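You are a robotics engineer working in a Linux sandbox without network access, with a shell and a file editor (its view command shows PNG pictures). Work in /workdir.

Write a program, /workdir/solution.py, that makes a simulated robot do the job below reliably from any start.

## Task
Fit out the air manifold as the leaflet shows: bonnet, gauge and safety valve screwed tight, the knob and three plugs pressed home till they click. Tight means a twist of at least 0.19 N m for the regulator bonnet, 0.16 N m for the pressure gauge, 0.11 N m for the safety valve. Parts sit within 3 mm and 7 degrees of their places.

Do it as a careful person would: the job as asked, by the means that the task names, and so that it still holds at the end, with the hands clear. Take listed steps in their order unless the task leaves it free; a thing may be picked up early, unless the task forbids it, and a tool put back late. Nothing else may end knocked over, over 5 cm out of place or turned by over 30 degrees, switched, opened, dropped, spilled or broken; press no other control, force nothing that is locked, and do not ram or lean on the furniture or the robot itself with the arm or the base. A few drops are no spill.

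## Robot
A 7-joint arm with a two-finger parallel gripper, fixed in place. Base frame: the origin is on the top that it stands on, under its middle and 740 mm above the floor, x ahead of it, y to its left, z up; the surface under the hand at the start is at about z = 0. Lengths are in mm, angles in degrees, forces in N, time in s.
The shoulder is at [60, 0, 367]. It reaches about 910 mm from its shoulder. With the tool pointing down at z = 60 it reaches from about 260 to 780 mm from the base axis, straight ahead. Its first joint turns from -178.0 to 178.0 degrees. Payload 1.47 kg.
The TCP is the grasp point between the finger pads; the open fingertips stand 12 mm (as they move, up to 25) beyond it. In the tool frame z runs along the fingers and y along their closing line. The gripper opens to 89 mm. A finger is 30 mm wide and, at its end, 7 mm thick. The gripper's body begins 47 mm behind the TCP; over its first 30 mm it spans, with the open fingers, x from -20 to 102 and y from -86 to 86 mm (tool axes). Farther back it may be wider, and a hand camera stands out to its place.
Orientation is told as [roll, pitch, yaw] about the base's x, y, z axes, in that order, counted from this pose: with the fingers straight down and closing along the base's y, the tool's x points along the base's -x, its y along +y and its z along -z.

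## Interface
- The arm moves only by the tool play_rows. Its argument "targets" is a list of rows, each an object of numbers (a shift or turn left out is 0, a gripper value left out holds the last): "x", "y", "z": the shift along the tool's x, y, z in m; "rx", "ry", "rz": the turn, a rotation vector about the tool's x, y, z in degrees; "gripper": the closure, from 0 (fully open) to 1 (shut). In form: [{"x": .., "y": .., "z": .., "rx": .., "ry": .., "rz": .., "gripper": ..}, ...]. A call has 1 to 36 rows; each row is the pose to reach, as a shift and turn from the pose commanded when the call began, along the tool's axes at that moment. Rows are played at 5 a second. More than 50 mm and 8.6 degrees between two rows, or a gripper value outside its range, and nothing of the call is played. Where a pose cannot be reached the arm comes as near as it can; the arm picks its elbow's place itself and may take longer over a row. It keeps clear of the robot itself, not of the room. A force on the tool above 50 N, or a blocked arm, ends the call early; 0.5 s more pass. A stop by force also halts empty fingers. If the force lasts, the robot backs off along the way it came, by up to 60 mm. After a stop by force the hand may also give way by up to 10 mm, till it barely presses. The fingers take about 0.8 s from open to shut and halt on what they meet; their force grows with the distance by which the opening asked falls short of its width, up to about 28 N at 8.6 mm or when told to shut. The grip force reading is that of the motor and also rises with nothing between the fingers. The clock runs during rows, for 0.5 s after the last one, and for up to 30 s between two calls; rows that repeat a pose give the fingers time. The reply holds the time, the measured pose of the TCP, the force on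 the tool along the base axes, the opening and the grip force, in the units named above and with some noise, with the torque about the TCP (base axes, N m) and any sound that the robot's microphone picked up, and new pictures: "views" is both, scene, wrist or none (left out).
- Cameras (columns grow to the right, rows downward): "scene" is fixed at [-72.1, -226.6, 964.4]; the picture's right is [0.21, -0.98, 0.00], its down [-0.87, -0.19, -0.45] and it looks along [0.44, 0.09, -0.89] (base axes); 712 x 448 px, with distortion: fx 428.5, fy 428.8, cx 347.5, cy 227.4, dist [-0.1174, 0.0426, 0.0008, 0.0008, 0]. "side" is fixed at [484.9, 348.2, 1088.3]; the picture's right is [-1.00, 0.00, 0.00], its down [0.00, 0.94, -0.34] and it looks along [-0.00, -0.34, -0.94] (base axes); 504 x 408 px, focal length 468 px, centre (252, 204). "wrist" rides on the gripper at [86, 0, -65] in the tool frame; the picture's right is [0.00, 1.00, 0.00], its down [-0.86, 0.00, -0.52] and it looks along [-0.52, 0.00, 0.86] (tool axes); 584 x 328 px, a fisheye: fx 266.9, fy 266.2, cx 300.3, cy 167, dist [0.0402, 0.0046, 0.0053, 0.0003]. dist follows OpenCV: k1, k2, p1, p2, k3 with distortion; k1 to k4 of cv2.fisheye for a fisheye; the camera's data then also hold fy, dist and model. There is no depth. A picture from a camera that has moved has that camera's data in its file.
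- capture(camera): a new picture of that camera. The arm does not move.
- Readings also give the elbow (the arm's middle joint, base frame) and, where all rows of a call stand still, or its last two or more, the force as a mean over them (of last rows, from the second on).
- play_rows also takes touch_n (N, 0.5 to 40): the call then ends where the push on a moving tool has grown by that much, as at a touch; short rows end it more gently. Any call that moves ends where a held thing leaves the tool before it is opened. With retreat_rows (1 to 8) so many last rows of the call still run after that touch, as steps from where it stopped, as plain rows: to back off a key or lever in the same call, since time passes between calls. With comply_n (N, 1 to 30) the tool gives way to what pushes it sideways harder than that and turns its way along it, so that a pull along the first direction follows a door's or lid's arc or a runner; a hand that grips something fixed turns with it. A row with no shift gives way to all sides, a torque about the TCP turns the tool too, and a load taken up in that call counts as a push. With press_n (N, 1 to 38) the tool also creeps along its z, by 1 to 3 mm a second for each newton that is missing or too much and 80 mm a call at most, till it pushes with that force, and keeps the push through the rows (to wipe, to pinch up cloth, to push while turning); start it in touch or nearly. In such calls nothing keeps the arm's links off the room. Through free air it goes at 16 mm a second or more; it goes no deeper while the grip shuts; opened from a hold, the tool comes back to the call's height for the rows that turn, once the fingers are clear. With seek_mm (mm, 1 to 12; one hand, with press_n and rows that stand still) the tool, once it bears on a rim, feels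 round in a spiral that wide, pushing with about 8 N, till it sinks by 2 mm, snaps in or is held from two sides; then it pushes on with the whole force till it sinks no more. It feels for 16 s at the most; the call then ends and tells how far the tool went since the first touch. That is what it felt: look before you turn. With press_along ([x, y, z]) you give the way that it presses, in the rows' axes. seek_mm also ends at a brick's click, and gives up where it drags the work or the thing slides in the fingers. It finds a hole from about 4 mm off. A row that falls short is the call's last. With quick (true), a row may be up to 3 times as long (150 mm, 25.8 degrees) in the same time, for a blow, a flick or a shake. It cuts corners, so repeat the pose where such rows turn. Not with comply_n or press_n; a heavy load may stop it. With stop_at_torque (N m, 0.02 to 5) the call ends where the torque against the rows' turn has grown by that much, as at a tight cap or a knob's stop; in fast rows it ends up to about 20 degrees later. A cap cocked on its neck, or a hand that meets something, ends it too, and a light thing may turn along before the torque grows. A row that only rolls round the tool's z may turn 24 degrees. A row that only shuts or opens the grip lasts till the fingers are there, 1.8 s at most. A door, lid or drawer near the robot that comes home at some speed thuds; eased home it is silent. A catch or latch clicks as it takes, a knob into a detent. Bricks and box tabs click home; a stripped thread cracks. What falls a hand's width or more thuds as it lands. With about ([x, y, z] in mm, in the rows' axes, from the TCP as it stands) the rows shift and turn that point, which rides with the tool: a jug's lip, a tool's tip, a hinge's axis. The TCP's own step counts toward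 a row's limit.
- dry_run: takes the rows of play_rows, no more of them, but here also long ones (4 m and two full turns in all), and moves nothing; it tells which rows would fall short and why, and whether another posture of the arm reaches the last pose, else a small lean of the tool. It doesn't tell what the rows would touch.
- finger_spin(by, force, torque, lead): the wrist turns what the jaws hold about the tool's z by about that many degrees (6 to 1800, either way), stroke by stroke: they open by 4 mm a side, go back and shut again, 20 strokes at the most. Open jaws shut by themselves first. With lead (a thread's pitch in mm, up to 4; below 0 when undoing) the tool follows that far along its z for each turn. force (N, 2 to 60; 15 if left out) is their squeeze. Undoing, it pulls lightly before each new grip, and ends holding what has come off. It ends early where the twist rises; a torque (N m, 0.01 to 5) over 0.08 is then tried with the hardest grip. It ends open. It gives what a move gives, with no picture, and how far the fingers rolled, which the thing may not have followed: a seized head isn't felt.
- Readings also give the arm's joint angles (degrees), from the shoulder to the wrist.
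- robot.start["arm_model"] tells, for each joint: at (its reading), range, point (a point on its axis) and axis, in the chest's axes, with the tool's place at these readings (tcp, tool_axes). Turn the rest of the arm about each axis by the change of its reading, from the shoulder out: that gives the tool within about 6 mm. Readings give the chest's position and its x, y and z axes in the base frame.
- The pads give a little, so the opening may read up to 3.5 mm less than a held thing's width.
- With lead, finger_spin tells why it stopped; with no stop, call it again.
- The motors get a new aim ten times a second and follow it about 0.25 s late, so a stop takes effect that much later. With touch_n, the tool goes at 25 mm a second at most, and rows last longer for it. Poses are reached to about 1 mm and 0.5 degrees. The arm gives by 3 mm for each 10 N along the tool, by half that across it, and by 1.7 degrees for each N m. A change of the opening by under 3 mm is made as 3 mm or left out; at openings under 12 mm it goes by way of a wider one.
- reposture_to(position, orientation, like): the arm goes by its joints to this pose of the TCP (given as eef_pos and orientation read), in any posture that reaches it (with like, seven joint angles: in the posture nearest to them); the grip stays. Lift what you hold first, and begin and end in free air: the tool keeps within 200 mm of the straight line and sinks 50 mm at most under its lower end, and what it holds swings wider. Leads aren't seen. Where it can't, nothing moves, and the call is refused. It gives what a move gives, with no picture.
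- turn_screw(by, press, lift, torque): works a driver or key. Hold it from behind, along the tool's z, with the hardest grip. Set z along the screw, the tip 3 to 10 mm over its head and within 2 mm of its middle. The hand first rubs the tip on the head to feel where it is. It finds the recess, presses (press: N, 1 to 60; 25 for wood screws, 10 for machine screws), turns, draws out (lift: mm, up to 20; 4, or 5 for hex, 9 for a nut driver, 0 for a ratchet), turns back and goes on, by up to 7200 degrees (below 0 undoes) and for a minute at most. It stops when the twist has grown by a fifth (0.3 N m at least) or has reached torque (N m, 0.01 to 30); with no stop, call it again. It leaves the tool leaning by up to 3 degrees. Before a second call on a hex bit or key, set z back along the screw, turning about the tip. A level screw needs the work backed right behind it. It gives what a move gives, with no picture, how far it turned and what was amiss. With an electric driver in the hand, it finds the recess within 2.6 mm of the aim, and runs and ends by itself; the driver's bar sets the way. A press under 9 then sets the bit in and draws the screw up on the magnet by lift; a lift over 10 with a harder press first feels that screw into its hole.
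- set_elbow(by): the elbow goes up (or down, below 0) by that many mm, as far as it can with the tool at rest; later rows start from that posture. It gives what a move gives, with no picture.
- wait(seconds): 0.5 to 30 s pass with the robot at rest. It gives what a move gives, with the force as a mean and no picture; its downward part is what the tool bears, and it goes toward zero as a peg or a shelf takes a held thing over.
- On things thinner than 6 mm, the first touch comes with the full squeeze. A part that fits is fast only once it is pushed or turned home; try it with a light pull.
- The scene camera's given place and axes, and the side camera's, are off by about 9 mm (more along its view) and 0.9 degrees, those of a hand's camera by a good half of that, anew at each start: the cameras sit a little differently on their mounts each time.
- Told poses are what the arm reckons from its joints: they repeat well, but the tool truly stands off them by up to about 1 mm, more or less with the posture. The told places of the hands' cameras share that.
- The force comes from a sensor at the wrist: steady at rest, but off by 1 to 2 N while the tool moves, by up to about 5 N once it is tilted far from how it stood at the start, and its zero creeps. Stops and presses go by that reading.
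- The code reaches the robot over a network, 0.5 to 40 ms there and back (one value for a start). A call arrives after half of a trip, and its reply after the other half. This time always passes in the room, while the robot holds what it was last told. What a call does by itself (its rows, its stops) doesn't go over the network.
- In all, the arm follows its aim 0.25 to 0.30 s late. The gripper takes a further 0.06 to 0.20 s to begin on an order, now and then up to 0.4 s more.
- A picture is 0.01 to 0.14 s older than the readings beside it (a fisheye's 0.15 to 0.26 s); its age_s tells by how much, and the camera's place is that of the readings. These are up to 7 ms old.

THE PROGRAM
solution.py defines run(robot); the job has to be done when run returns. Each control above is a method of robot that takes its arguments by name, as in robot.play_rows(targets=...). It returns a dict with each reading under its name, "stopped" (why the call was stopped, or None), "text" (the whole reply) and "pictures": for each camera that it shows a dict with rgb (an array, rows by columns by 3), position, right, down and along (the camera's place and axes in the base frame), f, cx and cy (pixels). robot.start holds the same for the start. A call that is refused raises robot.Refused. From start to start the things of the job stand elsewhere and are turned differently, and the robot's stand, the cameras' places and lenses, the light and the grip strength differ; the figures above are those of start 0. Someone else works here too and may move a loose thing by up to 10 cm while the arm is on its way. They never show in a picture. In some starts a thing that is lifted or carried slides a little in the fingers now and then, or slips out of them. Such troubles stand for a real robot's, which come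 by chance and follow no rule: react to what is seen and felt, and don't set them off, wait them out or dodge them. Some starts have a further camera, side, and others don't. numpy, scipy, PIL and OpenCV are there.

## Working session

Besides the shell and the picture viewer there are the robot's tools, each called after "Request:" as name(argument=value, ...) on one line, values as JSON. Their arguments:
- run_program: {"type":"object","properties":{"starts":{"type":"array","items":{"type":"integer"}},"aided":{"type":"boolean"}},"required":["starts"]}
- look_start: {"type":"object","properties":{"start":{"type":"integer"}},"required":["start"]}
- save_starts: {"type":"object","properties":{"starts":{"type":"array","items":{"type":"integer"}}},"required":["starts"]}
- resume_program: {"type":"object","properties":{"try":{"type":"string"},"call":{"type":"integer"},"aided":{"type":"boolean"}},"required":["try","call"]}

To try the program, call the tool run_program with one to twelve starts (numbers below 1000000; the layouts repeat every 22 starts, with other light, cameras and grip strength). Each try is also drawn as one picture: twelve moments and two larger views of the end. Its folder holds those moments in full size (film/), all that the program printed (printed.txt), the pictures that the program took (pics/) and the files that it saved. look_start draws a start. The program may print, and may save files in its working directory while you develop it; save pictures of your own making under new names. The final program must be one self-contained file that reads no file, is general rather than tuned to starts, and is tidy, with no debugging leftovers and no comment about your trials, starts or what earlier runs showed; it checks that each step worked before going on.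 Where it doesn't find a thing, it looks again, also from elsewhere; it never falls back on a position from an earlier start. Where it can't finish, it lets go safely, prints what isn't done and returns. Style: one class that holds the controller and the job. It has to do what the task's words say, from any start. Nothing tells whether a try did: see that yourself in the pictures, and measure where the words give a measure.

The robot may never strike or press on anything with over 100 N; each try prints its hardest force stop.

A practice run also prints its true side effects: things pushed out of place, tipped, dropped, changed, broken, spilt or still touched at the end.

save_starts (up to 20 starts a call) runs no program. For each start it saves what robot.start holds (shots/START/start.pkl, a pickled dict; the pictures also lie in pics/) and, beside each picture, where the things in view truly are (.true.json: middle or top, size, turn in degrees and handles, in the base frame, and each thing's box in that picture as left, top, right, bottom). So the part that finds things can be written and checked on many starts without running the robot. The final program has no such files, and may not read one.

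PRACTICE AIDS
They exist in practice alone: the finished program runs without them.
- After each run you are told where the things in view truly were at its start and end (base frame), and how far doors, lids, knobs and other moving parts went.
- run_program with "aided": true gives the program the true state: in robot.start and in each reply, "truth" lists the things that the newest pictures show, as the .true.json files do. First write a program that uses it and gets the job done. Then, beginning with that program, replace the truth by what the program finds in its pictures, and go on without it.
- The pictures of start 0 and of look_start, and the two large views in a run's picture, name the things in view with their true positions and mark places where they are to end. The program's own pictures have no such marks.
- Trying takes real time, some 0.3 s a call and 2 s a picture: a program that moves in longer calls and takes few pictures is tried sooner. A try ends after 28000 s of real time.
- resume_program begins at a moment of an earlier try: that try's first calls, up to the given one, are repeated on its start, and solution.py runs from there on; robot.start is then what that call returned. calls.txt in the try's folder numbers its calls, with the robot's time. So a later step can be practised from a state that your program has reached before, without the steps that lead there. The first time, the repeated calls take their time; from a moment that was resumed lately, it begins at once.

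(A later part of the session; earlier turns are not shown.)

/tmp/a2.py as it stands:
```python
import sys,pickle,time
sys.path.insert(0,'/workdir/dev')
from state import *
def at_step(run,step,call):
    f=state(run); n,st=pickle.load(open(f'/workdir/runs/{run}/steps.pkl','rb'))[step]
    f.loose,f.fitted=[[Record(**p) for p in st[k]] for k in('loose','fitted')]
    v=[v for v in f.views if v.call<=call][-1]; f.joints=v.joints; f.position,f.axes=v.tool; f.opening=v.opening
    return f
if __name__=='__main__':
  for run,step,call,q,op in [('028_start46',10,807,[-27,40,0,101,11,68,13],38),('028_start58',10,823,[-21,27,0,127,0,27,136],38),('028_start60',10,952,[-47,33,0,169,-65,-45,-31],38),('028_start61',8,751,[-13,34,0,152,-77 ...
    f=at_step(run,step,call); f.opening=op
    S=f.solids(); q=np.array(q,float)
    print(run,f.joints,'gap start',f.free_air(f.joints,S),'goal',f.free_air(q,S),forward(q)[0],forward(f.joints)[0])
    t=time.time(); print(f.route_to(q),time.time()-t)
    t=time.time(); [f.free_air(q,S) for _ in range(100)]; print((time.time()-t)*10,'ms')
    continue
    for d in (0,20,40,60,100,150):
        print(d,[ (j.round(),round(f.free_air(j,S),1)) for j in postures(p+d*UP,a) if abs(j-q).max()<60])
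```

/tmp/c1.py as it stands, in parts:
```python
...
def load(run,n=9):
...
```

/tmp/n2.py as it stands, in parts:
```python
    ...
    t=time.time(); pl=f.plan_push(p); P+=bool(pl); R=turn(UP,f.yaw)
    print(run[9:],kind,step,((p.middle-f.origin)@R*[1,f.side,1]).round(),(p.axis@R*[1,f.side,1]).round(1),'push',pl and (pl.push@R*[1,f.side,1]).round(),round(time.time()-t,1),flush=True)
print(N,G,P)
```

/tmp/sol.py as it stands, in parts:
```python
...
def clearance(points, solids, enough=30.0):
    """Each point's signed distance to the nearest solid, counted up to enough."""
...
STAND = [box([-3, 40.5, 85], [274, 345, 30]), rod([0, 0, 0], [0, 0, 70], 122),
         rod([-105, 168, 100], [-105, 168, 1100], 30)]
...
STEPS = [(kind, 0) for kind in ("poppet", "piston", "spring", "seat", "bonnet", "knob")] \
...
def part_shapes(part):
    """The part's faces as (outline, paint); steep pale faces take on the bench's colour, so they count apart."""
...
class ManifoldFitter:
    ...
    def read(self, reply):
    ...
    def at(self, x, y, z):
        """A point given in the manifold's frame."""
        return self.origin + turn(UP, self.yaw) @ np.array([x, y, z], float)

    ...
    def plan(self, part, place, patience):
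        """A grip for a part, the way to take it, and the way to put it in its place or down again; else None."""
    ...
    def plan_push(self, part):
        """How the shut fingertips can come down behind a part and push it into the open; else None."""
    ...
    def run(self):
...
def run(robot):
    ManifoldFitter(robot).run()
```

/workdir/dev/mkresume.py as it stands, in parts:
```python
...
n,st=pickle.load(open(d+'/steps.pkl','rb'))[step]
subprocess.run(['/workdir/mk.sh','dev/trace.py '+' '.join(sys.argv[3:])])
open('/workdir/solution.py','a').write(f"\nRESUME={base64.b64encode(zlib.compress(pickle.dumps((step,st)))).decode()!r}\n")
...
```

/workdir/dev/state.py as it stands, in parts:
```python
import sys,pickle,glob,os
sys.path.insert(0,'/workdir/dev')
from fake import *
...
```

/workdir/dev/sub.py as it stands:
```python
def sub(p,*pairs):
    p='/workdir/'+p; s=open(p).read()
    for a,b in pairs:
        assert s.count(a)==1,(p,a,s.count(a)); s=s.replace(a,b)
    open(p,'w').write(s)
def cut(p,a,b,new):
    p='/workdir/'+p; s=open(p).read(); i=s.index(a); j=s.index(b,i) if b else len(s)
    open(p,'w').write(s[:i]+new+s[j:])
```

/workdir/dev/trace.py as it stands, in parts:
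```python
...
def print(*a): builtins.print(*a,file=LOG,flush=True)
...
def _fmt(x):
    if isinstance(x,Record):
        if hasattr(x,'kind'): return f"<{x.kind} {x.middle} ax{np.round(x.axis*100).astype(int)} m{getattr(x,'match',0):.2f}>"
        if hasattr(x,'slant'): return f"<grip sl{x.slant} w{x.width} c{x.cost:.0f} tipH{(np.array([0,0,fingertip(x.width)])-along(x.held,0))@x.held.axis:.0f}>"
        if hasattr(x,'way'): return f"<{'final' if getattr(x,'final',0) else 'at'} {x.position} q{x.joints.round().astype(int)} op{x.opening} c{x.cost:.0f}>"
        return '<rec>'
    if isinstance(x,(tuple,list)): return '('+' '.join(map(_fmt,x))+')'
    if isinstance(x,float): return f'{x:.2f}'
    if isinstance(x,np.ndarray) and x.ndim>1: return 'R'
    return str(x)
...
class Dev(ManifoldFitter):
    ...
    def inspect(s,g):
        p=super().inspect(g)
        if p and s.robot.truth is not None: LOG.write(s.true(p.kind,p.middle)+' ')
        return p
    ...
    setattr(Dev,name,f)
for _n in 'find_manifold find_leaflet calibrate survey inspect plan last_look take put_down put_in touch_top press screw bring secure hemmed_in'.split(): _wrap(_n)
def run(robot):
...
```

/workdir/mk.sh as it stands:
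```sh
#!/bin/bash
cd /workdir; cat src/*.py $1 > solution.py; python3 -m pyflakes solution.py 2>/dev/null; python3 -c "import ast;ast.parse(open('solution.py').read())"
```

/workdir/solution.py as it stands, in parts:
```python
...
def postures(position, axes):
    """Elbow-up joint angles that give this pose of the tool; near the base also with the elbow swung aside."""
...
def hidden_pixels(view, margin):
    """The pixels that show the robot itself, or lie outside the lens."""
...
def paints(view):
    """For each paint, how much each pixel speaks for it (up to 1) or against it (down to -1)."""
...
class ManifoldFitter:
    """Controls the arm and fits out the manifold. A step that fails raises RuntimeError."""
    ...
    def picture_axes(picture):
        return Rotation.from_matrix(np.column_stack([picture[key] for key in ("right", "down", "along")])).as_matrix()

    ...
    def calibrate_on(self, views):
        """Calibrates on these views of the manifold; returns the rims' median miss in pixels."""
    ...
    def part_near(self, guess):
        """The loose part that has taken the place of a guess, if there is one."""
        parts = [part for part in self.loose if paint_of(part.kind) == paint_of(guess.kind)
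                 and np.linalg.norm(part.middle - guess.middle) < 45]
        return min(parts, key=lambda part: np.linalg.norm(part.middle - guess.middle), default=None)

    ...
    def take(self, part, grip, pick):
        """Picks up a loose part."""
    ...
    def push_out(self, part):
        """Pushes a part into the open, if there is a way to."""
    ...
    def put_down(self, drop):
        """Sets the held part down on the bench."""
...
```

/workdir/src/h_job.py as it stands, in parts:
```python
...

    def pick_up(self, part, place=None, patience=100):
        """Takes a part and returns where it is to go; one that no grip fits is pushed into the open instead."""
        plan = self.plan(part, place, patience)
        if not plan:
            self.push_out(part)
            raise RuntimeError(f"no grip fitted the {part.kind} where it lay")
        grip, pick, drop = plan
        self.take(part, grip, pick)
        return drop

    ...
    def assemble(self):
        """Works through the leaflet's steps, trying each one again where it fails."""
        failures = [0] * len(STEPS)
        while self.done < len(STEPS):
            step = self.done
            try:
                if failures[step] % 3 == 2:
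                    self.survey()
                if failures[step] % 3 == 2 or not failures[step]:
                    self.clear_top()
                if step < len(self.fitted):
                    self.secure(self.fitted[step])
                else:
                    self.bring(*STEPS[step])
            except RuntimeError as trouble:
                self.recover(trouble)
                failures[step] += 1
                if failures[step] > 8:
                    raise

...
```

```bash
cd /workdir && python3 - <<'E'
s=open('/tmp/n2.py').read()
s=s.replace("    print(run[9:]","""    if pl: continue
    near=sorted([(round(np.linalg.norm(q.middle-p.middle)),q.kind) for q in f.loose if q is not p])[:2]
    pts=np.vstack([s for s,_ in part_shapes(p)])
    info=dict(near=near,block=clearance(pts,f.blocks,99).min().round(),stand=clearance(pts,STAND,99).min().round(),r=np.linalg.norm(p.middle).round())
    f.loose=[q for q in f.loose if q is p or np.linalg.norm(q.middle-p.middle)>75]
    info['then']='grip' if f.plan(p,f.at(STEPS[step][1],0,0),100) else 'push' if f.plan_push(p) else None
    print({k:(float(v) if isinstance(v,np.floating) else v) for k,v in info.items()},end=' ')
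    print(run[9:]""").replace('<270','<400')
open('/tmp/n3.py','w').write(s)
E
(python3 /tmp/n3.py 1 > /tmp/n2a.txt 2>&1 &) ; sleep 3; python3 /tmp/n3.py 2 > /tmp/n2b.txt 2>&1; sleep 10; tail -n 40 /tmp/n2a.txt /tmp/n2b.txt
```

```text
==> /tmp/n2a.txt <==
{'near': [(232, 'plug'), (247, 'plug')], 'block': 99.0, 'stand': 48.0, 'r': 214.0, 'then': None} 83 valve 7 [281. -51.  12.] [-0.8  0.6 -0.1] push None 11.1
{'near': [(84, 'valve'), (134, 'plug')], 'block': 1.0, 'stand': 99.0, 'r': 505.0, 'then': None} 85 piston 1 [146.  49.  14.] [-0.2  1.   0. ] push None 6.5
{'near': [(341, 'plug')], 'block': 99.0, 'stand': 64.0, 'r': 312.0, 'then': None} 83 plug 9 [163. -40.  20.] [ 0.  0. -1.] push None 18.9
{'near': [(29, 'plug'), (138, 'bonnet')], 'block': 99.0, 'stand': 99.0, 'r': 646.0, 'then': 'push'} 78 piston 1 [-18. -42.  13.] [-0.  0.  1.] push None 7.1
{'near': [(154, 'valve'), (160, 'plug')], 'block': 1.0, 'stand': 99.0, 'r': 351.0, 'then': None} 85 gauge 6 [303.  29.  18.] [-0.5  0.6  0.6] push None 27.2
{'near': [(29, 'gauge'), (204, 'bonnet')], 'block': 39.0, 'stand': 99.0, 'r': 695.0, 'then': 'grip'} 84 seat 3 [-61.  47.   9.] [-0.  0. -1.] push None 11.0
139 120 13

==> /tmp/n2b.txt <==
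{'near': [(31, 'plug'), (118, 'gauge')], 'block': 22.0, 'stand': 99.0, 'r': 530.0, 'then': 'grip'} 68 knob 5 [21. 54. 10.] [0. 0. 1.] push None 2.4
{'near': [(20, 'plug'), (349, 'plug')], 'block': 32.0, 'stand': 99.0, 'r': 440.0, 'then': 'grip'} 80 plug 8 [274.  55.  20.] [ 0.  0. -1.] push None 10.4
{'near': [(34, 'gauge'), (104, 'bonnet')], 'block': 99.0, 'stand': 99.0, 'r': 680.0, 'then': 'grip'} 80 piston 1 [-35. -44.  13.] [-0.  0.  1.] push None 5.1
{'near': [(38, 'gauge'), (243, 'plug')], 'block': 42.0, 'stand': 99.0, 'r': 441.0, 'then': 'grip'} 83 seat 3 [64. 43. 11.] [ 0.8 -0.2  0.6] push None 2.7
{'near': [(187, 'valve'), (209, 'spring')], 'block': 99.0, 'stand': 46.0, 'r': 265.0, 'then': None} 83 piston 1 [218. -45.  14.] [-0.7  0.7  0. ] push None 10.8
{'near': [(25, 'plug'), (322, 'plug')], 'block': 39.0, 'stand': 99.0, 'r': 468.0, 'then': 'grip'} 80 plug 8 [235.  49.  20.] [ 0.  0. -1.] push None 12.2
{'near': [], 'block': 88.0, 'stand': 99.0, 'r': 682.0, 'then': None} 82 plug 10 [-54.   0.  19.] [ 0.  0. -1.] push None 59.3
139 122 10
```

```bash
cd /workdir && cat > /tmp/e3.py <<'E'
import sys; sys.path.insert(0,'/workdir/dev')
from sub import *
sub('src/h_job.py',
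('''    def pick_up(self, part, place=None, patience=100):
        """Takes a part and returns where it is to go; one that no grip fits is pushed into the open instead."""
        plan = self.plan(part, place, patience)
        if not plan:
            self.push_out(part)
''','''    def make_room(self, part):
        """Takes a loose neighbour away from a part, or else pushes the part into the open."""
        for guess in [other for other in self.loose if 0 < np.linalg.norm(other.middle - part.middle) < 50]:
            other = self.inspect(guess)
            plan = other and self.plan(other, None, 100)
            if plan:
                self.take(other, *plan[:2])
                self.put_down(plan[2])
                return
        self.push_out(self.part_near(part) or part)

    def pick_up(self, part, place=None, patience=100):
        """Takes a part and returns where it is to go; where no grip fits, it makes room for the next attempt."""
        plan = self.plan(part, place, patience)
        if not plan:
            self.make_room(part)
'''))
sub('dev/trace.py',("hemmed_in'.split()","hemmed_in make_room push_out plan_push'.split()"),
("        if hasattr(x,'way'):","        if hasattr(x,'push'): return f'<push from {x.start} by {x.push} q{x.joints.round().astype(int)}>'\n        if hasattr(x,'way'):"))
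E
python3 /tmp/e3.py && ./mk.sh && awk 'length>120' src/*.py; cat > /tmp/r1.py <<'E'
import sys,os,zlib,base64,subprocess; sys.path.insert(0,'/workdir/dev')
from fake import *
import json
run='044_start1032'
F=sorted(glob.glob(f'/workdir/runs/{run}/pics/*wrist.json'),key=lambda p:int(os.path.basename(p).split('_')[0]))[:14]; V=[]
n,st=pickle.load(open('/workdir/runs/034_start86/steps.pkl','rb'))[10]
for p in F:
    j=json.load(open(p)); j['rgb']=cv2.imread(p[:-4]+'png')[...,::-1]
    axes=ManifoldFitter.picture_axes(j); T=axes@st['told_mount'][1].T; pos=np.array(j['position'])-axes@st['told_mount'][0]
    q=postures(pos,T); q=min(q,key=ManifoldFitter.strain) if q else np.array([0,0,0,90,0,90,0.])
    v=Record(rgb=j['rgb'],origin=np.array(j['position'],float),axes=axes,focal=np.array([j['f'],j['fy']]),centre=np.array([j['cx'],j['cy']]),dist=j['dist'],fisheye=True,tool=(pos,T),joints=q,opening=89.)
    v.told=(v.origin,v.axes); v.hidden=hidden_pixels(v,22); v.paints=paints(v); V.append(v)
C=[v for v in V if v.origin[2]<330][:7]; print([v.origin[2] for v in V])
f=ManifoldFitter.__new__(ManifoldFitter); f.origin=np.array([414,329,0.]); f.yaw=225.; f.mount_error=np.zeros(6); f.views=C
print(f.calibrate_on(C),f.origin,f.yaw,f.mount_error)
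st.update(origin=f.origin,yaw=f.yaw,mount_error=f.mount_error)
st['loose']=[{**st['loose'][0],'middle':np.array([342,314,9.])}]
subprocess.run(['/workdir/mk.sh','dev/trace.py'])
open('/workdir/solution.py','a').write(f"\nLIMIT=4000\nRESUME={base64.b64encode(zlib.compress(pickle.dumps((10,st)))).decode()!r}\n")
E
python3 /tmp/r1.py; tail -2 runs/044_start1032/calls.txt
```

```text
[np.float64(334.1), np.float64(429.8), np.float64(429.9), np.float64(429.7), np.float64(429.3), np.float64(260.4), np.float64(259.7), np.float64(252.7), np.float64(231.3), np.float64(252.4), np.float64(231.4), np.float64(259.7), np.float64(329.3), np.float64(329.4)]
0.130542969958727 [414.12 328.75  -0.58] 225.02146966908938 [-2.64  4.1  -0.14  0.52  0.23  0.52]
986 1421.0 s capture
987 1425.3 s play_rows
```

Request:
resume_program(try="044_start1032", call=987, aided=true)

```text
start 1032: the program ran to its end; ended at 1634 s after 148 calls; force stops 0; side effects: none; picture: runs/047_start1032/film.png
truly, at the start (base frame, mm): valve poppet middle [619.0, 381.0, 18.0], turned 7.0 degrees; nylon piston middle [484.0, 387.0, 13.0], turned -117.0 degrees; coil spring middle [706.0, 329.0, 14.0], turned -172.0 degrees; spring seat middle [617.0, 278.0, 9.0], turned 123.0 degrees; regulator bonnet middle [370.0, 481.0, 21.0], turned 144.0 degrees; regulator knob middle [221.0, 245.0, 10.0], turned 68.0 degrees; pressure gauge middle [265.0, 454.0, 21.0], turned 51.0 degrees; safety valve middle [215.0, 60.0, 11.0], turned 123.0 degrees; blanking plug middle [399.0, 184.0, 9.0], turned -38.0 degrees; blanking plug middle [402.0, 79.0, 9.0], turned -8.0 degrees; blanking plug middle [85.0, 282.0, 9.0], turned 104.0 degrees; drilled block middle [516.0, 262.0, 9.0],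 turned -135.0 degrees; leaflet middle [608.0, 76.0, 133.0], turned -138.0 degrees; plug block middle [309.0, 28.0, 12.0], turned -129.0 degrees
truly, at the end (base frame, mm): valve poppet middle [414.0, 329.0, 40.0], turned -81.0 degrees; nylon piston middle [414.0, 329.0, 59.0], turned -131.0 degrees; coil spring middle [414.0, 329.0, 76.0], turned 11.0 degrees; spring seat middle [414.0, 329.0, 90.0], turned 107.0 degrees; regulator bonnet middle [414.0, 329.0, 76.0], turned -55.0 degrees; regulator knob middle [414.0, 329.0, 115.0], turned 84.0 degrees; pressure gauge middle [364.0, 279.0, 45.0], turned -58.0 degrees; safety valve middle [322.0, 237.0, 50.0], turned 141.0 degrees; blanking plug middle [290.0, 205.0, 65.0], turned -51.0 degrees; blanking plug middle [233.0, 148.0, 65.0], turned 170.0 degrees; blanking plug middle [262.0, 177.0, 65.0], turned 106.0 degrees; plug block middle [309.0, 28.0, 12.0], turned -129.0 degrees; drilled block middle [516.0, 262.0, 9.0], turned -135.0 degrees; leaflet middle [608.0, 76.0, 133.0], turned -138.0 degrees
Done: the manifold is fitted out.
 calls 148 t 1634.5 cpu 27 MB 200
```

```bash
cd /workdir; cut -c1-250 runs/047_start1032/log.txt | head -60
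```

```text
#1-10 t1430 inspect(<plug [342. 314.   9.] ax[-92 -40   0] m0.86>) -> None
TRUE [386.0, 355.0, 9.0] d[-0.1 -0.4  0. ] tilt 90 #10-18 t1439 inspect(<plug [385.7 354.4   9. ] ax[-93 -36   0] m0.80>) -> <plug [385.9 354.6   9. ] ax[-93 -37   0] m0.79>
#18-18 t1439 plan(<plug [385.9 354.6   9. ] ax[-93 -37   0] m0.79> [233.9 148.4  -0.6] 100) -> None
#18-18 t1439 plan_push(<plug [385.9 354.6   9. ] ax[-93 -37   0] m0.79>) -> <push from [346.  340.2  31.4] by [35.  60.6  0. ] q[ 62  26   0 129 -58  43 142]>
#18-23 t1454 push_out(<plug [402.2 382.8   9. ] ax[-93 -37   0] m0.79>) -> None
#18-23 t1454 make_room(<plug [402.2 382.8   9. ] ax[-93 -37   0] m0.79>) -> None
#1 t1454 bring(plug 255) RAISED RuntimeError('no grip fitted the plug where it lay')
Trying again: no grip fitted the plug where it lay.
TRUE [400.0, 368.0, 9.0] d[-0.4  0.1  0. ] tilt 90 #23-30 t1462 inspect(<plug [402.2 382.8   9. ] ax[-93 -37   0] m0.79>) -> <plug [399.6 368.1   9. ] ax[-96 -28   0] m0.76>
#30-30 t1462 plan(<plug [399.6 368.1   9. ] ax[-96 -28   0] m0.76> [233.9 148.4  -0.6] 100) -> None
#30-30 t1462 plan_push(<plug [399.6 368.1   9. ] ax[-96 -28   0] m0.76>) -> <push from [362.1 353.3  30.9] by [49.5 49.5  0. ] q[ 56  27   0 124 -34  37 -51]>
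#30-37 t1485 push_out(<plug [449.  417.6   9. ] ax[-96 -28   0] m0.76>) -> None
#30-37 t1485 make_room(<plug [449.  417.6   9. ] ax[-96 -28   0] m0.76>) -> None
#23 t1485 bring(plug 255) RAISED RuntimeError('no grip fitted the plug where it lay')
Trying again: no grip fitted the plug where it lay.
#37-58 t1509 survey() -> None
TRUE [445.0, 407.0, 9.0] d[-0.6 -0.9  0. ] tilt 90 #58-65 t1519 inspect(<plug [444.6 405.9   9. ] ax[-89 -45   0] m0.77>) -> <plug [444.4 406.1   9. ] ax[-90 -44   0] m0.76>
#65-65 t1519 plan(<plug [444.4 406.1   9. ] ax[-90 -44   0] m0.76> [233.9 148.4  -0.6] 100) -> (<grip sl-100 w18 c5 tipH27> <at [441.7 404.8  29.2] q[46 42  0 96  4 51 16] op32 c13> <at [247.3 484.3  29.2] q[ 71  31   0 119 -21  28 -91] op32 c27>)
#68-70 t1529 last_look -> ([-0.1  0.1  0. ] R)
#65-77 t1538 take -> None
s-3.4/#77-85 t1551 put_down -> None
TRUE [244.0, 484.0, 9.0] d[ 0.  -0.1  0. ] tilt 90 #85-91 t1558 inspect(<plug [244.4 484.3   9. ] ax[100   0   0] m1.00>) -> <plug [244.  483.9   9. ] ax[100   1   0] m0.76>
#91-91 t1558 plan(<plug [244.  483.9   9. ] ax[100   1   0] m0.76> [233.9 148.4  -0.6] 200) -> (<grip sl-50 w18 c20 tipH22> <at [262.3 484.1  30.8] q[  55   49    0   89   33   72 -145] op32 c4> <final [249.3 133.   88.2] q[  4   7   0 153  40  64  1
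#94-96 t1565 last_look -> ([-0.  0.  0.] R)
#91-103 t1574 take -> None
s7.6/p0.5 #103-115 t1591 put_in -> None
#58-115 t1591 bring(plug 255) -> None
#115-135 t1615 survey() -> None
#135-140 t1623 touch_top(<plug [233.9 148.4  64.4] ax[  0   0 100] m0.00>) -> 5.37
P12[-3.3, -0.1, 10.7] P18[-3.6, -0.6, 17.2] P24[-5.6, -1.8, 25.4]    #143 play_rows None ['heard: snap'] [-5.6, -1.8, 25.4]
#140-146 t1632 press(<plug [233.9 148.4  64.4] ax[  0   0 100] m0.00>) -> True
The plug is home, with a click.
#135-147 t1634 secure(<plug [233.9 148.4  64.4] ax[  0   0 100] m0.00>) -> None
Done: the manifold is fitted out.
```

```bash
cd /workdir && sed -i 's/if failures\[step\] > 8:/if failures[step] > 11:/' src/h_job.py && ./mk.sh dev/trace.py && echo "LIMIT=3500" >> solution.py && cat dev/rep.sh
```

```text
#!/bin/bash
# short report of a batch: dev/rep.sh 024
for d in $(ls -d /workdir/runs/$1_start* | sort -V); do echo "== $(basename $d) $(tail -1 $d/calls.txt)"
grep -h 'Trying\|SLID\|REFUSED\|Not done\|Traceback\|stopped in\|heard' $d/log.txt | grep -v "heard: snap\|'heard: click" | cut -c1-${2:-170} | uniq -c | head -${3:-12}; done
```

Request:
run_program(starts=[1033,1026,1028,1029,1035,1036,1037,1038,1039,1040,1041,1042], aided=false)

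```text
start 1033: the program ran to its end; ended at 1306 s after 855 calls; force stops 0; side effects: none; picture: runs/048_start1033/film.png
truly, at the start (base frame, mm): valve poppet middle [268.0, 255.0, 18.0], turned 56.0 degrees; nylon piston middle [749.0, 343.0, 13.0], turned -155.0 degrees; coil spring middle [591.0, 344.0, 14.0], turned -172.0 degrees; spring seat middle [522.0, 296.0, 9.0], turned -122.0 degrees; regulator bonnet middle [217.0, 287.0, 21.0], turned -147.0 degrees; regulator knob middle [250.0, 197.0, 10.0], turned 12.0 degrees; pressure gauge middle [369.0, 361.0, 21.0], turned 176.0 degrees; safety valve middle [618.0, 246.0, 11.0], turned 102.0 degrees; blanking plug middle [439.0, 192.0, 9.0], turned -172.0 degrees; blanking plug middle [303.0, 84.0, 9.0], turned -160.0 degrees; blanking plug middle [405.0, 33.0, 27.0], turned 122.0 degrees; drilled block middle [516.0, 191.0, 9.0], turned -135.0 degrees; leaflet middle [594.0, -44.0, 133.0], turned -142.0 degrees; plug block middle [341.0, -27.0, 12.0], turned -138.0 degrees
truly, at the end (base frame, mm): valve poppet middle [414.0, 258.0, 40.0], turned -4.0 degrees; nylon piston middle [414.0, 258.0, 59.0], turned 86.0 degrees; coil spring middle [413.0, 259.0, 76.0], turned 71.0 degrees; spring seat middle [414.0, 259.0, 90.0], turned 103.0 degrees; regulator bonnet middle [414.0, 258.0, 76.0], turned -20.0 degrees; regulator knob middle [414.0, 258.0, 115.0], turned 32.0 degrees; pressure gauge middle [364.0, 209.0, 45.0], turned 93.0 degrees; safety valve middle [322.0, 166.0, 50.0], turned -45.0 degrees; blanking plug middle [262.0, 106.0, 65.0], turned -11.0 degrees; blanking plug middle [290.0, 134.0, 65.0], turned -61.0 degrees; blanking plug middle [233.0, 78.0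, 65.0], turned -151.0 degrees; plug block middle [341.0, -27.0, 12.0], turned -138.0 degrees; drilled block middle [516.0, 191.0, 9.0], turned -135.0 degrees; leaflet middle [594.0, -44.0, 133.0], turned -142.0 degrees
Done: the manifold is fitted out.
 calls 855 t 1305.8 cpu 114 MB 337

start 1026: the program ran to its end; ended at 1264 s after 831 calls; force stops 0; side effects: none; picture: runs/048_start1026/film.png
truly, at the start (base frame, mm): valve poppet middle [620.0, 380.0, 18.0], turned -103.0 degrees; nylon piston middle [677.0, 340.0, 13.0], turned -115.0 degrees; coil spring middle [680.0, 421.0, 14.0], turned 143.0 degrees; spring seat middle [592.0, 32.0, 9.0], turned 157.0 degrees; regulator bonnet middle [587.0, 453.0, 21.0], turned 85.0 degrees; regulator knob middle [350.0, 243.0, 10.0], turned -135.0 degrees; pressure gauge middle [553.0, 335.0, 21.0], turned 178.0 degrees; safety valve middle [561.0, -1.0, 11.0], turned -142.0 degrees; blanking plug middle [328.0, 47.0, 9.0], turned 56.0 degrees; blanking plug middle [499.0, -172.0, 9.0], turned -157.0 degrees; blanking plug middle [410.0, 32.0, 9.0], turned -25.0 degrees; plug block middle [495.0, 28.0, 12.0], turned -135.0 degrees; leaflet middle [767.0, -6.0, 133.0], turned -139.0 degrees
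truly, at the end (base frame, mm): valve poppet middle [590.0, 293.0, 40.0], turned -119.0 degrees; nylon piston middle [591.0, 293.0, 59.0], turned -174.0 degrees; coil spring middle [591.0, 293.0, 76.0], turned 38.0 degrees; spring seat middle [591.0, 293.0, 90.0], turned 171.0 degrees; regulator bonnet middle [590.0, 293.0, 76.0], turned -18.0 degrees; regulator knob middle [590.0, 293.0, 115.0], turned 91.0 degrees; pressure gauge middle [541.0, 244.0, 45.0], turned -69.0 degrees; safety valve middle [499.0, 201.0, 50.0], turned -46.0 degrees; blanking plug middle [467.0, 170.0, 65.0], turned -45.0 degrees; blanking plug middle [410.0, 113.0, 65.0], turned -23.0 degrees; blanking plug middle [438.0, 141.0, 65.0], turned -6.0 degrees; plug block middle [495.0, 28.0, 12.0], turned -135.0 degrees; drilled block middle [693.0, 226.0, 9.0], turned -135.0 degrees; leaflet middle [767.0, -6.0, 133.0], turned -139.0 degrees
Done: the manifold is fitted out.
 calls 831 t 1264.3 cpu 98 MB 335

start 1028: the program ran to its end; ended at 1340 s after 874 calls; force stops 0; side effects: none; picture: runs/048_start1028/film.png
truly, at the start (base frame, mm): valve poppet middle [724.0, 328.0, 18.0], turned 87.0 degrees; nylon piston middle [561.0, 565.0, 13.0], turned -109.0 degrees; coil spring middle [560.0, 397.0, 14.0], turned -106.0 degrees; spring seat middle [340.0, 166.0, 9.0], turned 76.0 degrees; regulator bonnet middle [280.0, 431.0, 21.0], turned 28.0 degrees; regulator knob middle [437.0, 279.0, 10.0], turned -63.0 degrees; pressure gauge middle [453.0, 540.0, 21.0], turned 132.0 degrees; safety valve middle [390.0, 365.0, 11.0], turned 38.0 degrees; blanking plug middle [361.0, 212.0, 9.0], turned 6.0 degrees; blanking plug middle [229.0, 99.0, 9.0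], turned -120.0 degrees; blanking plug middle [361.0, 9.0, 9.0], turned 122.0 degrees; plug block middle [389.0, 134.0, 12.0], turned -135.0 degrees; drilled block middle [587.0, 332.0, 9.0], turned -135.0 degrees; leaflet middle [637.0, 53.0, 133.0], turned -140.0 degrees
truly, at the end (base frame, mm): valve poppet middle [484.0, 400.0, 40.0], turned -108.0 degrees; nylon piston middle [485.0, 400.0, 59.0], turned -64.0 degrees; coil spring middle [485.0, 399.0, 76.0], turned -135.0 degrees; spring seat middle [485.0, 400.0, 90.0], turned 46.0 degrees; regulator bonnet middle [484.0, 399.0, 76.0], turned -81.0 degrees; regulator knob middle [484.0, 399.0, 115.0], turned 178.0 degrees; pressure gauge middle [435.0, 350.0, 45.0], turned 155.0 degrees; safety valve middle [393.0, 308.0, 50.0], turned -47.0 degrees; blanking plug middle [361.0, 276.0, 65.0], turned 153.0 degrees; blanking plug middle [332.0, 247.0, 65.0], turned -67.0 degrees; blanking plug middle [304.0, 219.0, 65.0], turned 120.0 degrees; plug block middle [389.0, 134.0, 12.0], turned -135.0 degrees; drilled block middle [587.0, 332.0, 9.0], turned -135.0 degrees; leaflet middle [637.0, 53.0, 133.0], turned -140.0 degrees
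Done: the manifold is fitted out.
 calls 870 t 1339.6 cpu 128 MB 338

start 1029: the program ran to its end; ended at 1208 s after 794 calls; force stops 0; side effects: none; picture: runs/048_start1029/film.png
truly, at the start (base frame, mm): valve poppet middle [264.0, 235.0, 18.0], turned 98.0 degrees; nylon piston middle [345.0, 603.0, 13.0], turned -32.0 degrees; coil spring middle [126.0, 413.0, 14.0], turned 91.0 degrees; spring seat middle [237.0, 567.0, 9.0], turned -52.0 degrees; regulator bonnet middle [225.0, 761.0, 21.0], turned 135.0 degrees; regulator knob middle [154.0, -73.0, 10.0], turned -132.0 degrees; pressure gauge middle [265.0, 396.0, 21.0], turned -166.0 degrees; safety valve middle [268.0, 52.0, 11.0], turned -96.0 degrees; blanking plug middle [322.0, -44.0, 9.0], turned -121.0 degrees; blanking plug middle [137.0, 232.0, 9.0], turned -129.0 degrees; blanking plug middle [391.0, 161.0, 9.0], turned -18.0 degrees; leaflet middle [545.0, 348.0, 133.0], turned -86.0 degrees; plug block middle [330.0, 170.0, 12.0], turned -90.0 degrees; drilled block middle [330.0, 450.0, 9.0], turned -90.0 degrees
truly, at the end (base frame, mm): valve poppet middle [210.0, 425.0, 40.0], turned 53.0 degrees; nylon piston middle [210.0, 425.0, 59.0], turned -107.0 degrees; coil spring middle [210.0, 425.0, 76.0], turned 136.0 degrees; spring seat middle [211.0, 426.0, 90.0], turned -52.0 degrees; regulator bonnet middle [210.0, 425.0, 76.0], turned 127.0 degrees; regulator knob middle [210.0, 425.0, 115.0], turned -177.0 degrees; pressure gauge middle [210.0, 355.0, 45.0], turned -98.0 degrees; safety valve middle [210.0, 295.0, 50.0], turned 165.0 degrees; blanking plug middle [210.0, 210.0, 65.0], turned -60.0 degrees; blanking plug middle [210.0, 170.0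, 65.0], turned 32.0 degrees; blanking plug middle [210.0, 250.0, 66.0], turned 94.0 degrees; plug block middle [330.0, 170.0, 12.0], turned -90.0 degrees; drilled block middle [330.0, 450.0, 9.0], turned -90.0 degrees; leaflet middle [545.0, 348.0, 133.0], turned -86.0 degrees
Done: the manifold is fitted out.
 calls 791 t 1207.9 cpu 85 MB 338

start 1035: the program ran to its end; ended at 1190 s after 797 calls; force stops 0; side effects: none; picture: runs/048_start1035/film.png
truly, at the start (base frame, mm): valve poppet middle [829.0, 130.0, 18.0], turned -180.0 degrees; nylon piston middle [500.0, 123.0, 13.0], turned 70.0 degrees; coil spring middle [423.0, 245.0, 14.0], turned -149.0 degrees; spring seat middle [463.0, 311.0, 9.0], turned 27.0 degrees; regulator bonnet middle [684.0, 375.0, 21.0], turned -78.0 degrees; regulator knob middle [388.0, 210.0, 10.0], turned -139.0 degrees; pressure gauge middle [539.0, 424.0, 21.0], turned 149.0 degrees; safety valve middle [543.0, 297.0, 11.0], turned 160.0 degrees; blanking plug middle [287.0, 196.0, 9.0], turned -176.0 degrees; blanking plug middle [556.0, 41.0, 9.0], turned 89.0 degrees; blanking plug middle [281.0, -140.0, 9.0], turned -145.0 degrees; leaflet middle [602.0, -151.0, 133.0], turned -136.0 degrees; plug block middle [424.0, -43.0, 12.0], turned -135.0 degrees; drilled block middle [622.0, 155.0, 9.0], turned -135.0 degrees
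truly, at the end (base frame, mm): valve poppet middle [520.0, 223.0, 40.0], turned -44.0 degrees; nylon piston middle [520.0, 223.0, 59.0], turned 25.0 degrees; coil spring middle [520.0, 223.0, 76.0], turned -104.0 degrees; spring seat middle [520.0, 223.0, 90.0], turned 12.0 degrees; regulator bonnet middle [520.0, 223.0, 76.0], turned 74.0 degrees; regulator knob middle [520.0, 223.0, 115.0], turned 177.0 degrees; pressure gauge middle [470.0, 173.0, 45.0], turned 18.0 degrees; safety valve middle [428.0, 131.0, 50.0], turned -40.0 degrees; blanking plug middle [396.0, 99.0, 66.0], turned -60.0 degrees; blanking plug middle [368.0, 71.0, 65.0], turned -104.0 degrees; blanking plug middle [340.0, 42.0, 65.0], turned 42.0 degrees; plug block middle [424.0, -43.0, 12.0], turned -135.0 degrees; leaflet middle [602.0, -151.0, 133.0], turned -136.0 degrees; drilled block middle [622.0, 155.0, 9.0], turned -135.0 degrees
Done: the manifold is fitted out.
 calls 795 t 1189.7 cpu 87 MB 337

start 1036: the program ran to its end; ended at 1174 s after 772 calls; force stops 0; side effects: none; picture: runs/048_start1036/film.png
truly, at the start (base frame, mm): valve poppet middle [702.0, -82.0, 18.0], turned 150.0 degrees; nylon piston middle [643.0, 84.0, 13.0], turned -104.0 degrees; coil spring middle [624.0, 20.0, 14.0], turned 165.0 degrees; spring seat middle [688.0, -311.0, 9.0], turned -32.0 degrees; regulator bonnet middle [741.0, 34.0, 21.0], turned 105.0 degrees; regulator knob middle [123.0, -330.0, 10.0], turned 48.0 degrees; pressure gauge middle [619.0, -134.0, 21.0], turned 158.0 degrees; safety valve middle [297.0, -285.0, 11.0], turned 19.0 degrees; blanking plug middle [364.0, -30.0, 9.0], turned -5.0 degrees; blanking plug middle [473.0, -166.0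, 9.0], turned 134.0 degrees; blanking plug middle [198.0, -123.0, 9.0], turned 18.0 degrees
truly, at the end (base frame, mm): valve poppet middle [525.0, -110.0, 40.0], turned 15.0 degrees; nylon piston middle [526.0, -110.0, 59.0], turned -134.0 degrees; coil spring middle [526.0, -110.0, 76.0], turned 90.0 degrees; spring seat middle [526.0, -110.0, 90.0], turned -2.0 degrees; regulator bonnet middle [525.0, -110.0, 76.0], turned 51.0 degrees; regulator knob middle [525.0, -110.0, 115.0], turned 78.0 degrees; pressure gauge middle [455.0, -110.0, 45.0], turned 76.0 degrees; safety valve middle [395.0, -110.0, 50.0], turned -58.0 degrees; blanking plug middle [270.0, -110.0, 65.0], turned 57.0 degrees; blanking plug middle [350.0, -110.0, 65.0], turned -165.0 degrees; blanking plug middle [310.0, -110.0, 65.0], turned 87.0 degrees; plug block middle [270.0, -230.0, 12.0], turned 180.0 degrees; drilled block middle [550.0, -230.0, 9.0], turned -180.0 degrees; leaflet middle [416.0, -447.0, 133.0], turned 180.0 degrees
Done: the manifold is fitted out.
 calls 771 t 1173.7 cpu 85 MB 333

start 1037: the program ran to its end; ended at 1233 s after 811 calls; force stops 0; side effects: none; picture: runs/048_start1037/film.png
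truly, at the start (base frame, mm): valve poppet middle [234.0, -391.0, 18.0], turned 142.0 degrees; nylon piston middle [674.0, -363.0, 13.0], turned 6.0 degrees; coil spring middle [467.0, -151.0, 14.0], turned -72.0 degrees; spring seat middle [327.0, -68.0, 9.0], turned 108.0 degrees; regulator bonnet middle [541.0, 6.0, 21.0], turned 151.0 degrees; regulator knob middle [67.0, -179.0, 10.0], turned -114.0 degrees; pressure gauge middle [659.0, -219.0, 21.0], turned -76.0 degrees; safety valve middle [302.0, -347.0, 11.0], turned 89.0 degrees; blanking plug middle [-4.0, -346.0, 9.0], turned 162.0 degrees; blanking plug middle [270.0, -117.0, 9.0], turned -131.0 degrees; blanking plug middle [215.0, -277.0, 9.0], turned -107.0 degrees; plug block middle [170.0, -330.0, 12.0], turned 180.0 degrees; leaflet middle [398.0, -548.0, 133.0], turned -177.0 degrees; drilled block middle [450.0, -330.0, 9.0], turned 180.0 degrees
truly, at the end (base frame, mm): valve poppet middle [425.0, -210.0, 40.0], turned -158.0 degrees; nylon piston middle [425.0, -210.0, 59.0], turned 6.0 degrees; regulator bonnet middle [425.0, -210.0, 76.0], turned 126.0 degrees; regulator knob middle [425.0, -210.0, 115.0], turned 81.0 degrees; pressure gauge middle [355.0, -210.0, 45.0], turned -175.0 degrees; safety valve middle [295.0, -210.0, 50.0], turned -91.0 degrees; blanking plug middle [170.0, -210.0, 65.0], turned -180.0 degrees; blanking plug middle [250.0, -210.0, 65.0], turned 45.0 degrees; blanking plug middle [210.0, -210.0, 65.0], turned -63.0 degrees; plug block middle [170.0, -330.0, 12.0], turned 180.0 degrees; drilled block middle [450.0, -330.0, 9.0], turned 180.0 degrees; leaflet middle [398.0, -548.0, 133.0], turned -177.0 degrees
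Done: the manifold is fitted out.
 calls 804 t 1232.7 cpu 84 MB 335

start 1038: the program ran to its end; ended at 1204 s after 772 calls; force stops 0; side effects: none; picture: runs/048_start1038/film.png
truly, at the start (base frame, mm): valve poppet middle [445.0, 307.0, 18.0], turned 14.0 degrees; nylon piston middle [567.0, 614.0, 13.0], turned 131.0 degrees; coil spring middle [322.0, 374.0, 14.0], turned -167.0 degrees; spring seat middle [510.0, 322.0, 9.0], turned 166.0 degrees; regulator bonnet middle [588.0, 454.0, 21.0], turned -109.0 degrees; regulator knob middle [258.0, 353.0, 10.0], turned 153.0 degrees; pressure gauge middle [675.0, 323.0, 21.0], turned -51.0 degrees; safety valve middle [595.0, 366.0, 17.0], turned 151.0 degrees; blanking plug middle [271.0, 59.0, 9.0], turned -106.0 degrees; blanking plug middle [451.0, 56.0, 9.0], turned -139.0 degrees; blanking plug middle [459.0, 139.0, 9.0], turned 163.0 degrees; plug block middle [424.0, 170.0, 12.0], turned -135.0 degrees; drilled block middle [651.0, 360.0, 9.0], turned -125.0 degrees
truly, at the end (base frame, mm): valve poppet middle [520.0, 434.0, 40.0], turned -32.0 degrees; nylon piston middle [520.0, 435.0, 59.0], turned 147.0 degrees; coil spring middle [520.0, 435.0, 76.0], turned 118.0 degrees; spring seat middle [520.0, 435.0, 90.0], turned 151.0 degrees; regulator bonnet middle [520.0, 435.0, 76.0], turned -88.0 degrees; regulator knob middle [520.0, 435.0, 115.0], turned 137.0 degrees; pressure gauge middle [470.0, 385.0, 45.0], turned -115.0 degrees; safety valve middle [428.0, 343.0, 50.0], turned -125.0 degrees; blanking plug middle [340.0, 255.0, 65.0], turned -45.0 degrees; blanking plug middle [368.0, 283.0, 65.0], turned -44.0 degrees; blanking plug middle [396.0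, 311.0, 65.0], turned -61.0 degrees; plug block middle [424.0, 170.0, 12.0], turned -135.0 degrees; drilled block middle [651.0, 360.0, 9.0], turned -125.0 degrees; leaflet middle [704.0, 118.0, 133.0], turned -132.0 degrees
Done: the manifold is fitted out.
 calls 772 t 1204.3 cpu 89 MB 333

start 1039: the program ran to its end; ended at 1311 s after 858 calls; force stops 0; side effects: none; picture: runs/048_start1039/film.png
truly, at the start (base frame, mm): valve poppet middle [390.0, 64.0, 18.0], turned -46.0 degrees; nylon piston middle [600.0, 340.0, 13.0], turned -164.0 degrees; coil spring middle [690.0, 362.0, 14.0], turned 41.0 degrees; spring seat middle [597.0, 96.0, 9.0], turned -164.0 degrees; regulator bonnet middle [518.0, 261.0, 21.0], turned -120.0 degrees; regulator knob middle [259.0, 205.0, 10.0], turned -72.0 degrees; pressure gauge middle [414.0, 381.0, 21.0], turned 158.0 degrees; safety valve middle [434.0, -29.0, 11.0], turned -71.0 degrees; blanking plug middle [327.0, 229.0, 9.0], turned -4.0 degrees; blanking plug middle [326.0, 6.0, 9.0], turned -161.0 degrees; blanking plug middle [227.0, -192.0, 9.0], turned 57.0 degrees; drilled block middle [578.0, 174.0, 9.0], turned -130.0 degrees; leaflet middle [667.0, -29.0, 133.0], turned -128.0 degrees; plug block middle [371.0, -40.0, 12.0], turned -134.0 degrees
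truly, at the end (base frame, mm): valve poppet middle [449.0, 222.0, 40.0], turned -120.0 degrees; nylon piston middle [449.0, 223.0, 59.0], turned 107.0 degrees; coil spring middle [450.0, 223.0, 76.0], turned -64.0 degrees; regulator bonnet middle [449.0, 223.0, 76.0], turned -26.0 degrees; regulator knob middle [449.0, 223.0, 115.0], turned 165.0 degrees; pressure gauge middle [400.0, 173.0, 45.0], turned 75.0 degrees; safety valve middle [357.0, 131.0, 50.0], turned -39.0 degrees; blanking plug middle [325.0, 99.0, 65.0], turned 105.0 degrees; blanking plug middle [297.0, 71.0, 65.0], turned 98.0 degrees; blanking plug middle [269.0, 42.0, 65.0], turned -94.0 degrees; plug block middle [371.0, -40.0, 12.0], turned -134.0 degrees; drilled block middle [578.0, 174.0, 9.0], turned -130.0 degrees; leaflet middle [667.0, -29.0, 133.0], turned -128.0 degrees
Done: the manifold is fitted out.
 calls 855 t 1311.1 cpu 121 MB 333

start 1040: the program ran to its end; ended at 1275 s after 841 calls; force stops 0; side effects: none; picture: runs/048_start1040/film.png
truly, at the start (base frame, mm): valve poppet middle [126.0, 300.0, 18.0], turned -58.0 degrees; nylon piston middle [190.0, 674.0, 13.0], turned -144.0 degrees; coil spring middle [402.0, 503.0, 14.0], turned -2.0 degrees; spring seat middle [307.0, 395.0, 9.0], turned 11.0 degrees; regulator bonnet middle [48.0, 591.0, 21.0], turned -97.0 degrees; regulator knob middle [168.0, 112.0, 10.0], turned -42.0 degrees; pressure gauge middle [-13.0, 443.0, 21.0], turned 157.0 degrees; safety valve middle [375.0, 654.0, 11.0], turned -79.0 degrees; blanking plug middle [247.0, 173.0, 9.0], turned -122.0 degrees; blanking plug middle [169.0, 339.0, 9.0], turned 73.0 degrees; blanking plug middle [300.0, 60.0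, 9.0], turned -26.0 degrees; plug block middle [330.0, 220.0, 12.0], turned -90.0 degrees; leaflet middle [534.0, 242.0, 133.0], turned -104.0 degrees; drilled block middle [338.0, 543.0, 9.0], turned -92.0 degrees
truly, at the end (base frame, mm): valve poppet middle [210.0, 475.0, 40.0], turned -88.0 degrees; coil spring middle [210.0, 476.0, 76.0], turned -92.0 degrees; spring seat middle [210.0, 476.0, 90.0], turned -9.0 degrees; regulator bonnet middle [210.0, 475.0, 76.0], turned -163.0 degrees; regulator knob middle [210.0, 475.0, 115.0], turned -52.0 degrees; pressure gauge middle [210.0, 405.0, 45.0], turned 74.0 degrees; safety valve middle [210.0, 345.0, 50.0], turned 140.0 degrees; blanking plug middle [210.0, 220.0, 65.0], turned -173.0 degrees; blanking plug middle [210.0, 300.0, 65.0], turned -110.0 degrees; blanking plug middle [210.0, 260.0, 65.0], turned 14.0 degrees; plug block middle [330.0, 220.0, 12.0], turned -90.0 degrees; leaflet middle [534.0, 242.0, 133.0], turned -104.0 degrees; drilled block middle [338.0, 543.0, 9.0], turned -92.0 degrees
Done: the manifold is fitted out.
 calls 838 t 1274.7 cpu 102 MB 333

start 1041: the program ran to its end; ended at 1294 s after 847 calls; force stops 0; side effects: none; picture: runs/048_start1041/film.png
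truly, at the start (base frame, mm): valve poppet middle [408.0, 411.0, 18.0], turned 14.0 degrees; nylon piston middle [202.0, 579.0, 13.0], turned 53.0 degrees; coil spring middle [434.0, 645.0, 14.0], turned -133.0 degrees; spring seat middle [214.0, 634.0, 9.0], turned -43.0 degrees; regulator bonnet middle [20.0, 498.0, 21.0], turned -34.0 degrees; regulator knob middle [79.0, 259.0, 10.0], turned -164.0 degrees; pressure gauge middle [360.0, 702.0, 21.0], turned -41.0 degrees; safety valve middle [168.0, 462.0, 11.0], turned -87.0 degrees; blanking plug middle [290.0, 372.0, 9.0], turned 170.0 degrees; blanking plug middle [291.0, 19.0, 9.0], turned -34.0 degrees; blanking plug middle [370.0, 368.0, 9.0], turned -108.0 degrees
truly, at the end (base frame, mm): valve poppet middle [210.0, 475.0, 40.0], turned -107.0 degrees; nylon piston middle [210.0, 476.0, 59.0], turned -82.0 degrees; coil spring middle [210.0, 476.0, 76.0], turned -164.0 degrees; spring seat middle [210.0, 476.0, 90.0], turned -88.0 degrees; regulator bonnet middle [210.0, 475.0, 76.0], turned -10.0 degrees; regulator knob middle [210.0, 475.0, 115.0], turned 31.0 degrees; pressure gauge middle [210.0, 405.0, 45.0], turned -172.0 degrees; safety valve middle [210.0, 345.0, 50.0], turned -163.0 degrees; blanking plug middle [210.0, 220.0, 66.0], turned -40.0 degrees; blanking plug middle [210.0, 260.0, 65.0], turned -14.0 degrees; blanking plug middle [210.0, 300.0, 66.0], turned -112.0 degrees; plug block middle [330.0, 220.0, 12.0], turned -90.0 degrees; drilled block middle [330.0, 500.0, 9.0], turned -90.0 degrees; leaflet middle [546.0, 357.0, 133.0], turned -86.0 degrees
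Done: the manifold is fitted out.
 calls 847 t 1294.1 cpu 119 MB 346

start 1042: the program ran to its end; ended at 1314 s after 849 calls; force stops 0; side effects: none; picture: runs/048_start1042/film.png
truly, at the start (base frame, mm): valve poppet middle [359.0, 268.0, 18.0], turned -118.0 degrees; nylon piston middle [291.0, 131.0, 13.0], turned -42.0 degrees; coil spring middle [610.0, 299.0, 14.0], turned -124.0 degrees; spring seat middle [568.0, 242.0, 9.0], turned 145.0 degrees; regulator bonnet middle [669.0, 361.0, 21.0], turned -178.0 degrees; regulator knob middle [240.0, 26.0, 10.0], turned -167.0 degrees; pressure gauge middle [487.0, 371.0, 21.0], turned -43.0 degrees; safety valve middle [749.0, 189.0, 11.0], turned 27.0 degrees; blanking plug middle [500.0, 265.0, 9.0], turned -111.0 degrees; blanking plug middle [440.0, 40.0, 9.0], turned 129.0 degrees; blanking plug middle [241.0, -106.0, 9.0], turned -107.0 degrees; leaflet middle [612.0, -94.0, 133.0], turned -135.0 degrees; plug block middle [424.0, -43.0, 12.0], turned -135.0 degrees; drilled block middle [622.0, 155.0, 9.0], turned -135.0 degrees
truly, at the end (base frame, mm): valve poppet middle [520.0, 222.0, 40.0], turned 137.0 degrees; nylon piston middle [520.0, 222.0, 59.0], turned -102.0 degrees; coil spring middle [520.0, 222.0, 76.0], turned 102.0 degrees; spring seat middle [520.0, 223.0, 90.0], turned 115.0 degrees; regulator bonnet middle [520.0, 223.0, 76.0], turned -26.0 degrees; regulator knob middle [520.0, 223.0, 115.0], turned 132.0 degrees; pressure gauge middle [470.0, 173.0, 45.0], turned -128.0 degrees; safety valve middle [428.0, 131.0, 50.0], turned -47.0 degrees; blanking plug middle [396.0, 99.0, 65.0], turned -88.0 degrees; blanking plug middle [339.0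, 42.0, 65.0], turned 134.0 degrees; blanking plug middle [368.0, 71.0, 65.0], turned -59.0 degrees; plug block middle [424.0, -43.0, 12.0], turned -135.0 degrees; leaflet middle [612.0, -94.0, 133.0], turned -135.0 degrees; drilled block middle [622.0, 155.0, 9.0], turned -135.0 degrees
Done: the manifold is fitted out.
 calls 849 t 1313.7 cpu 122 MB 333
```

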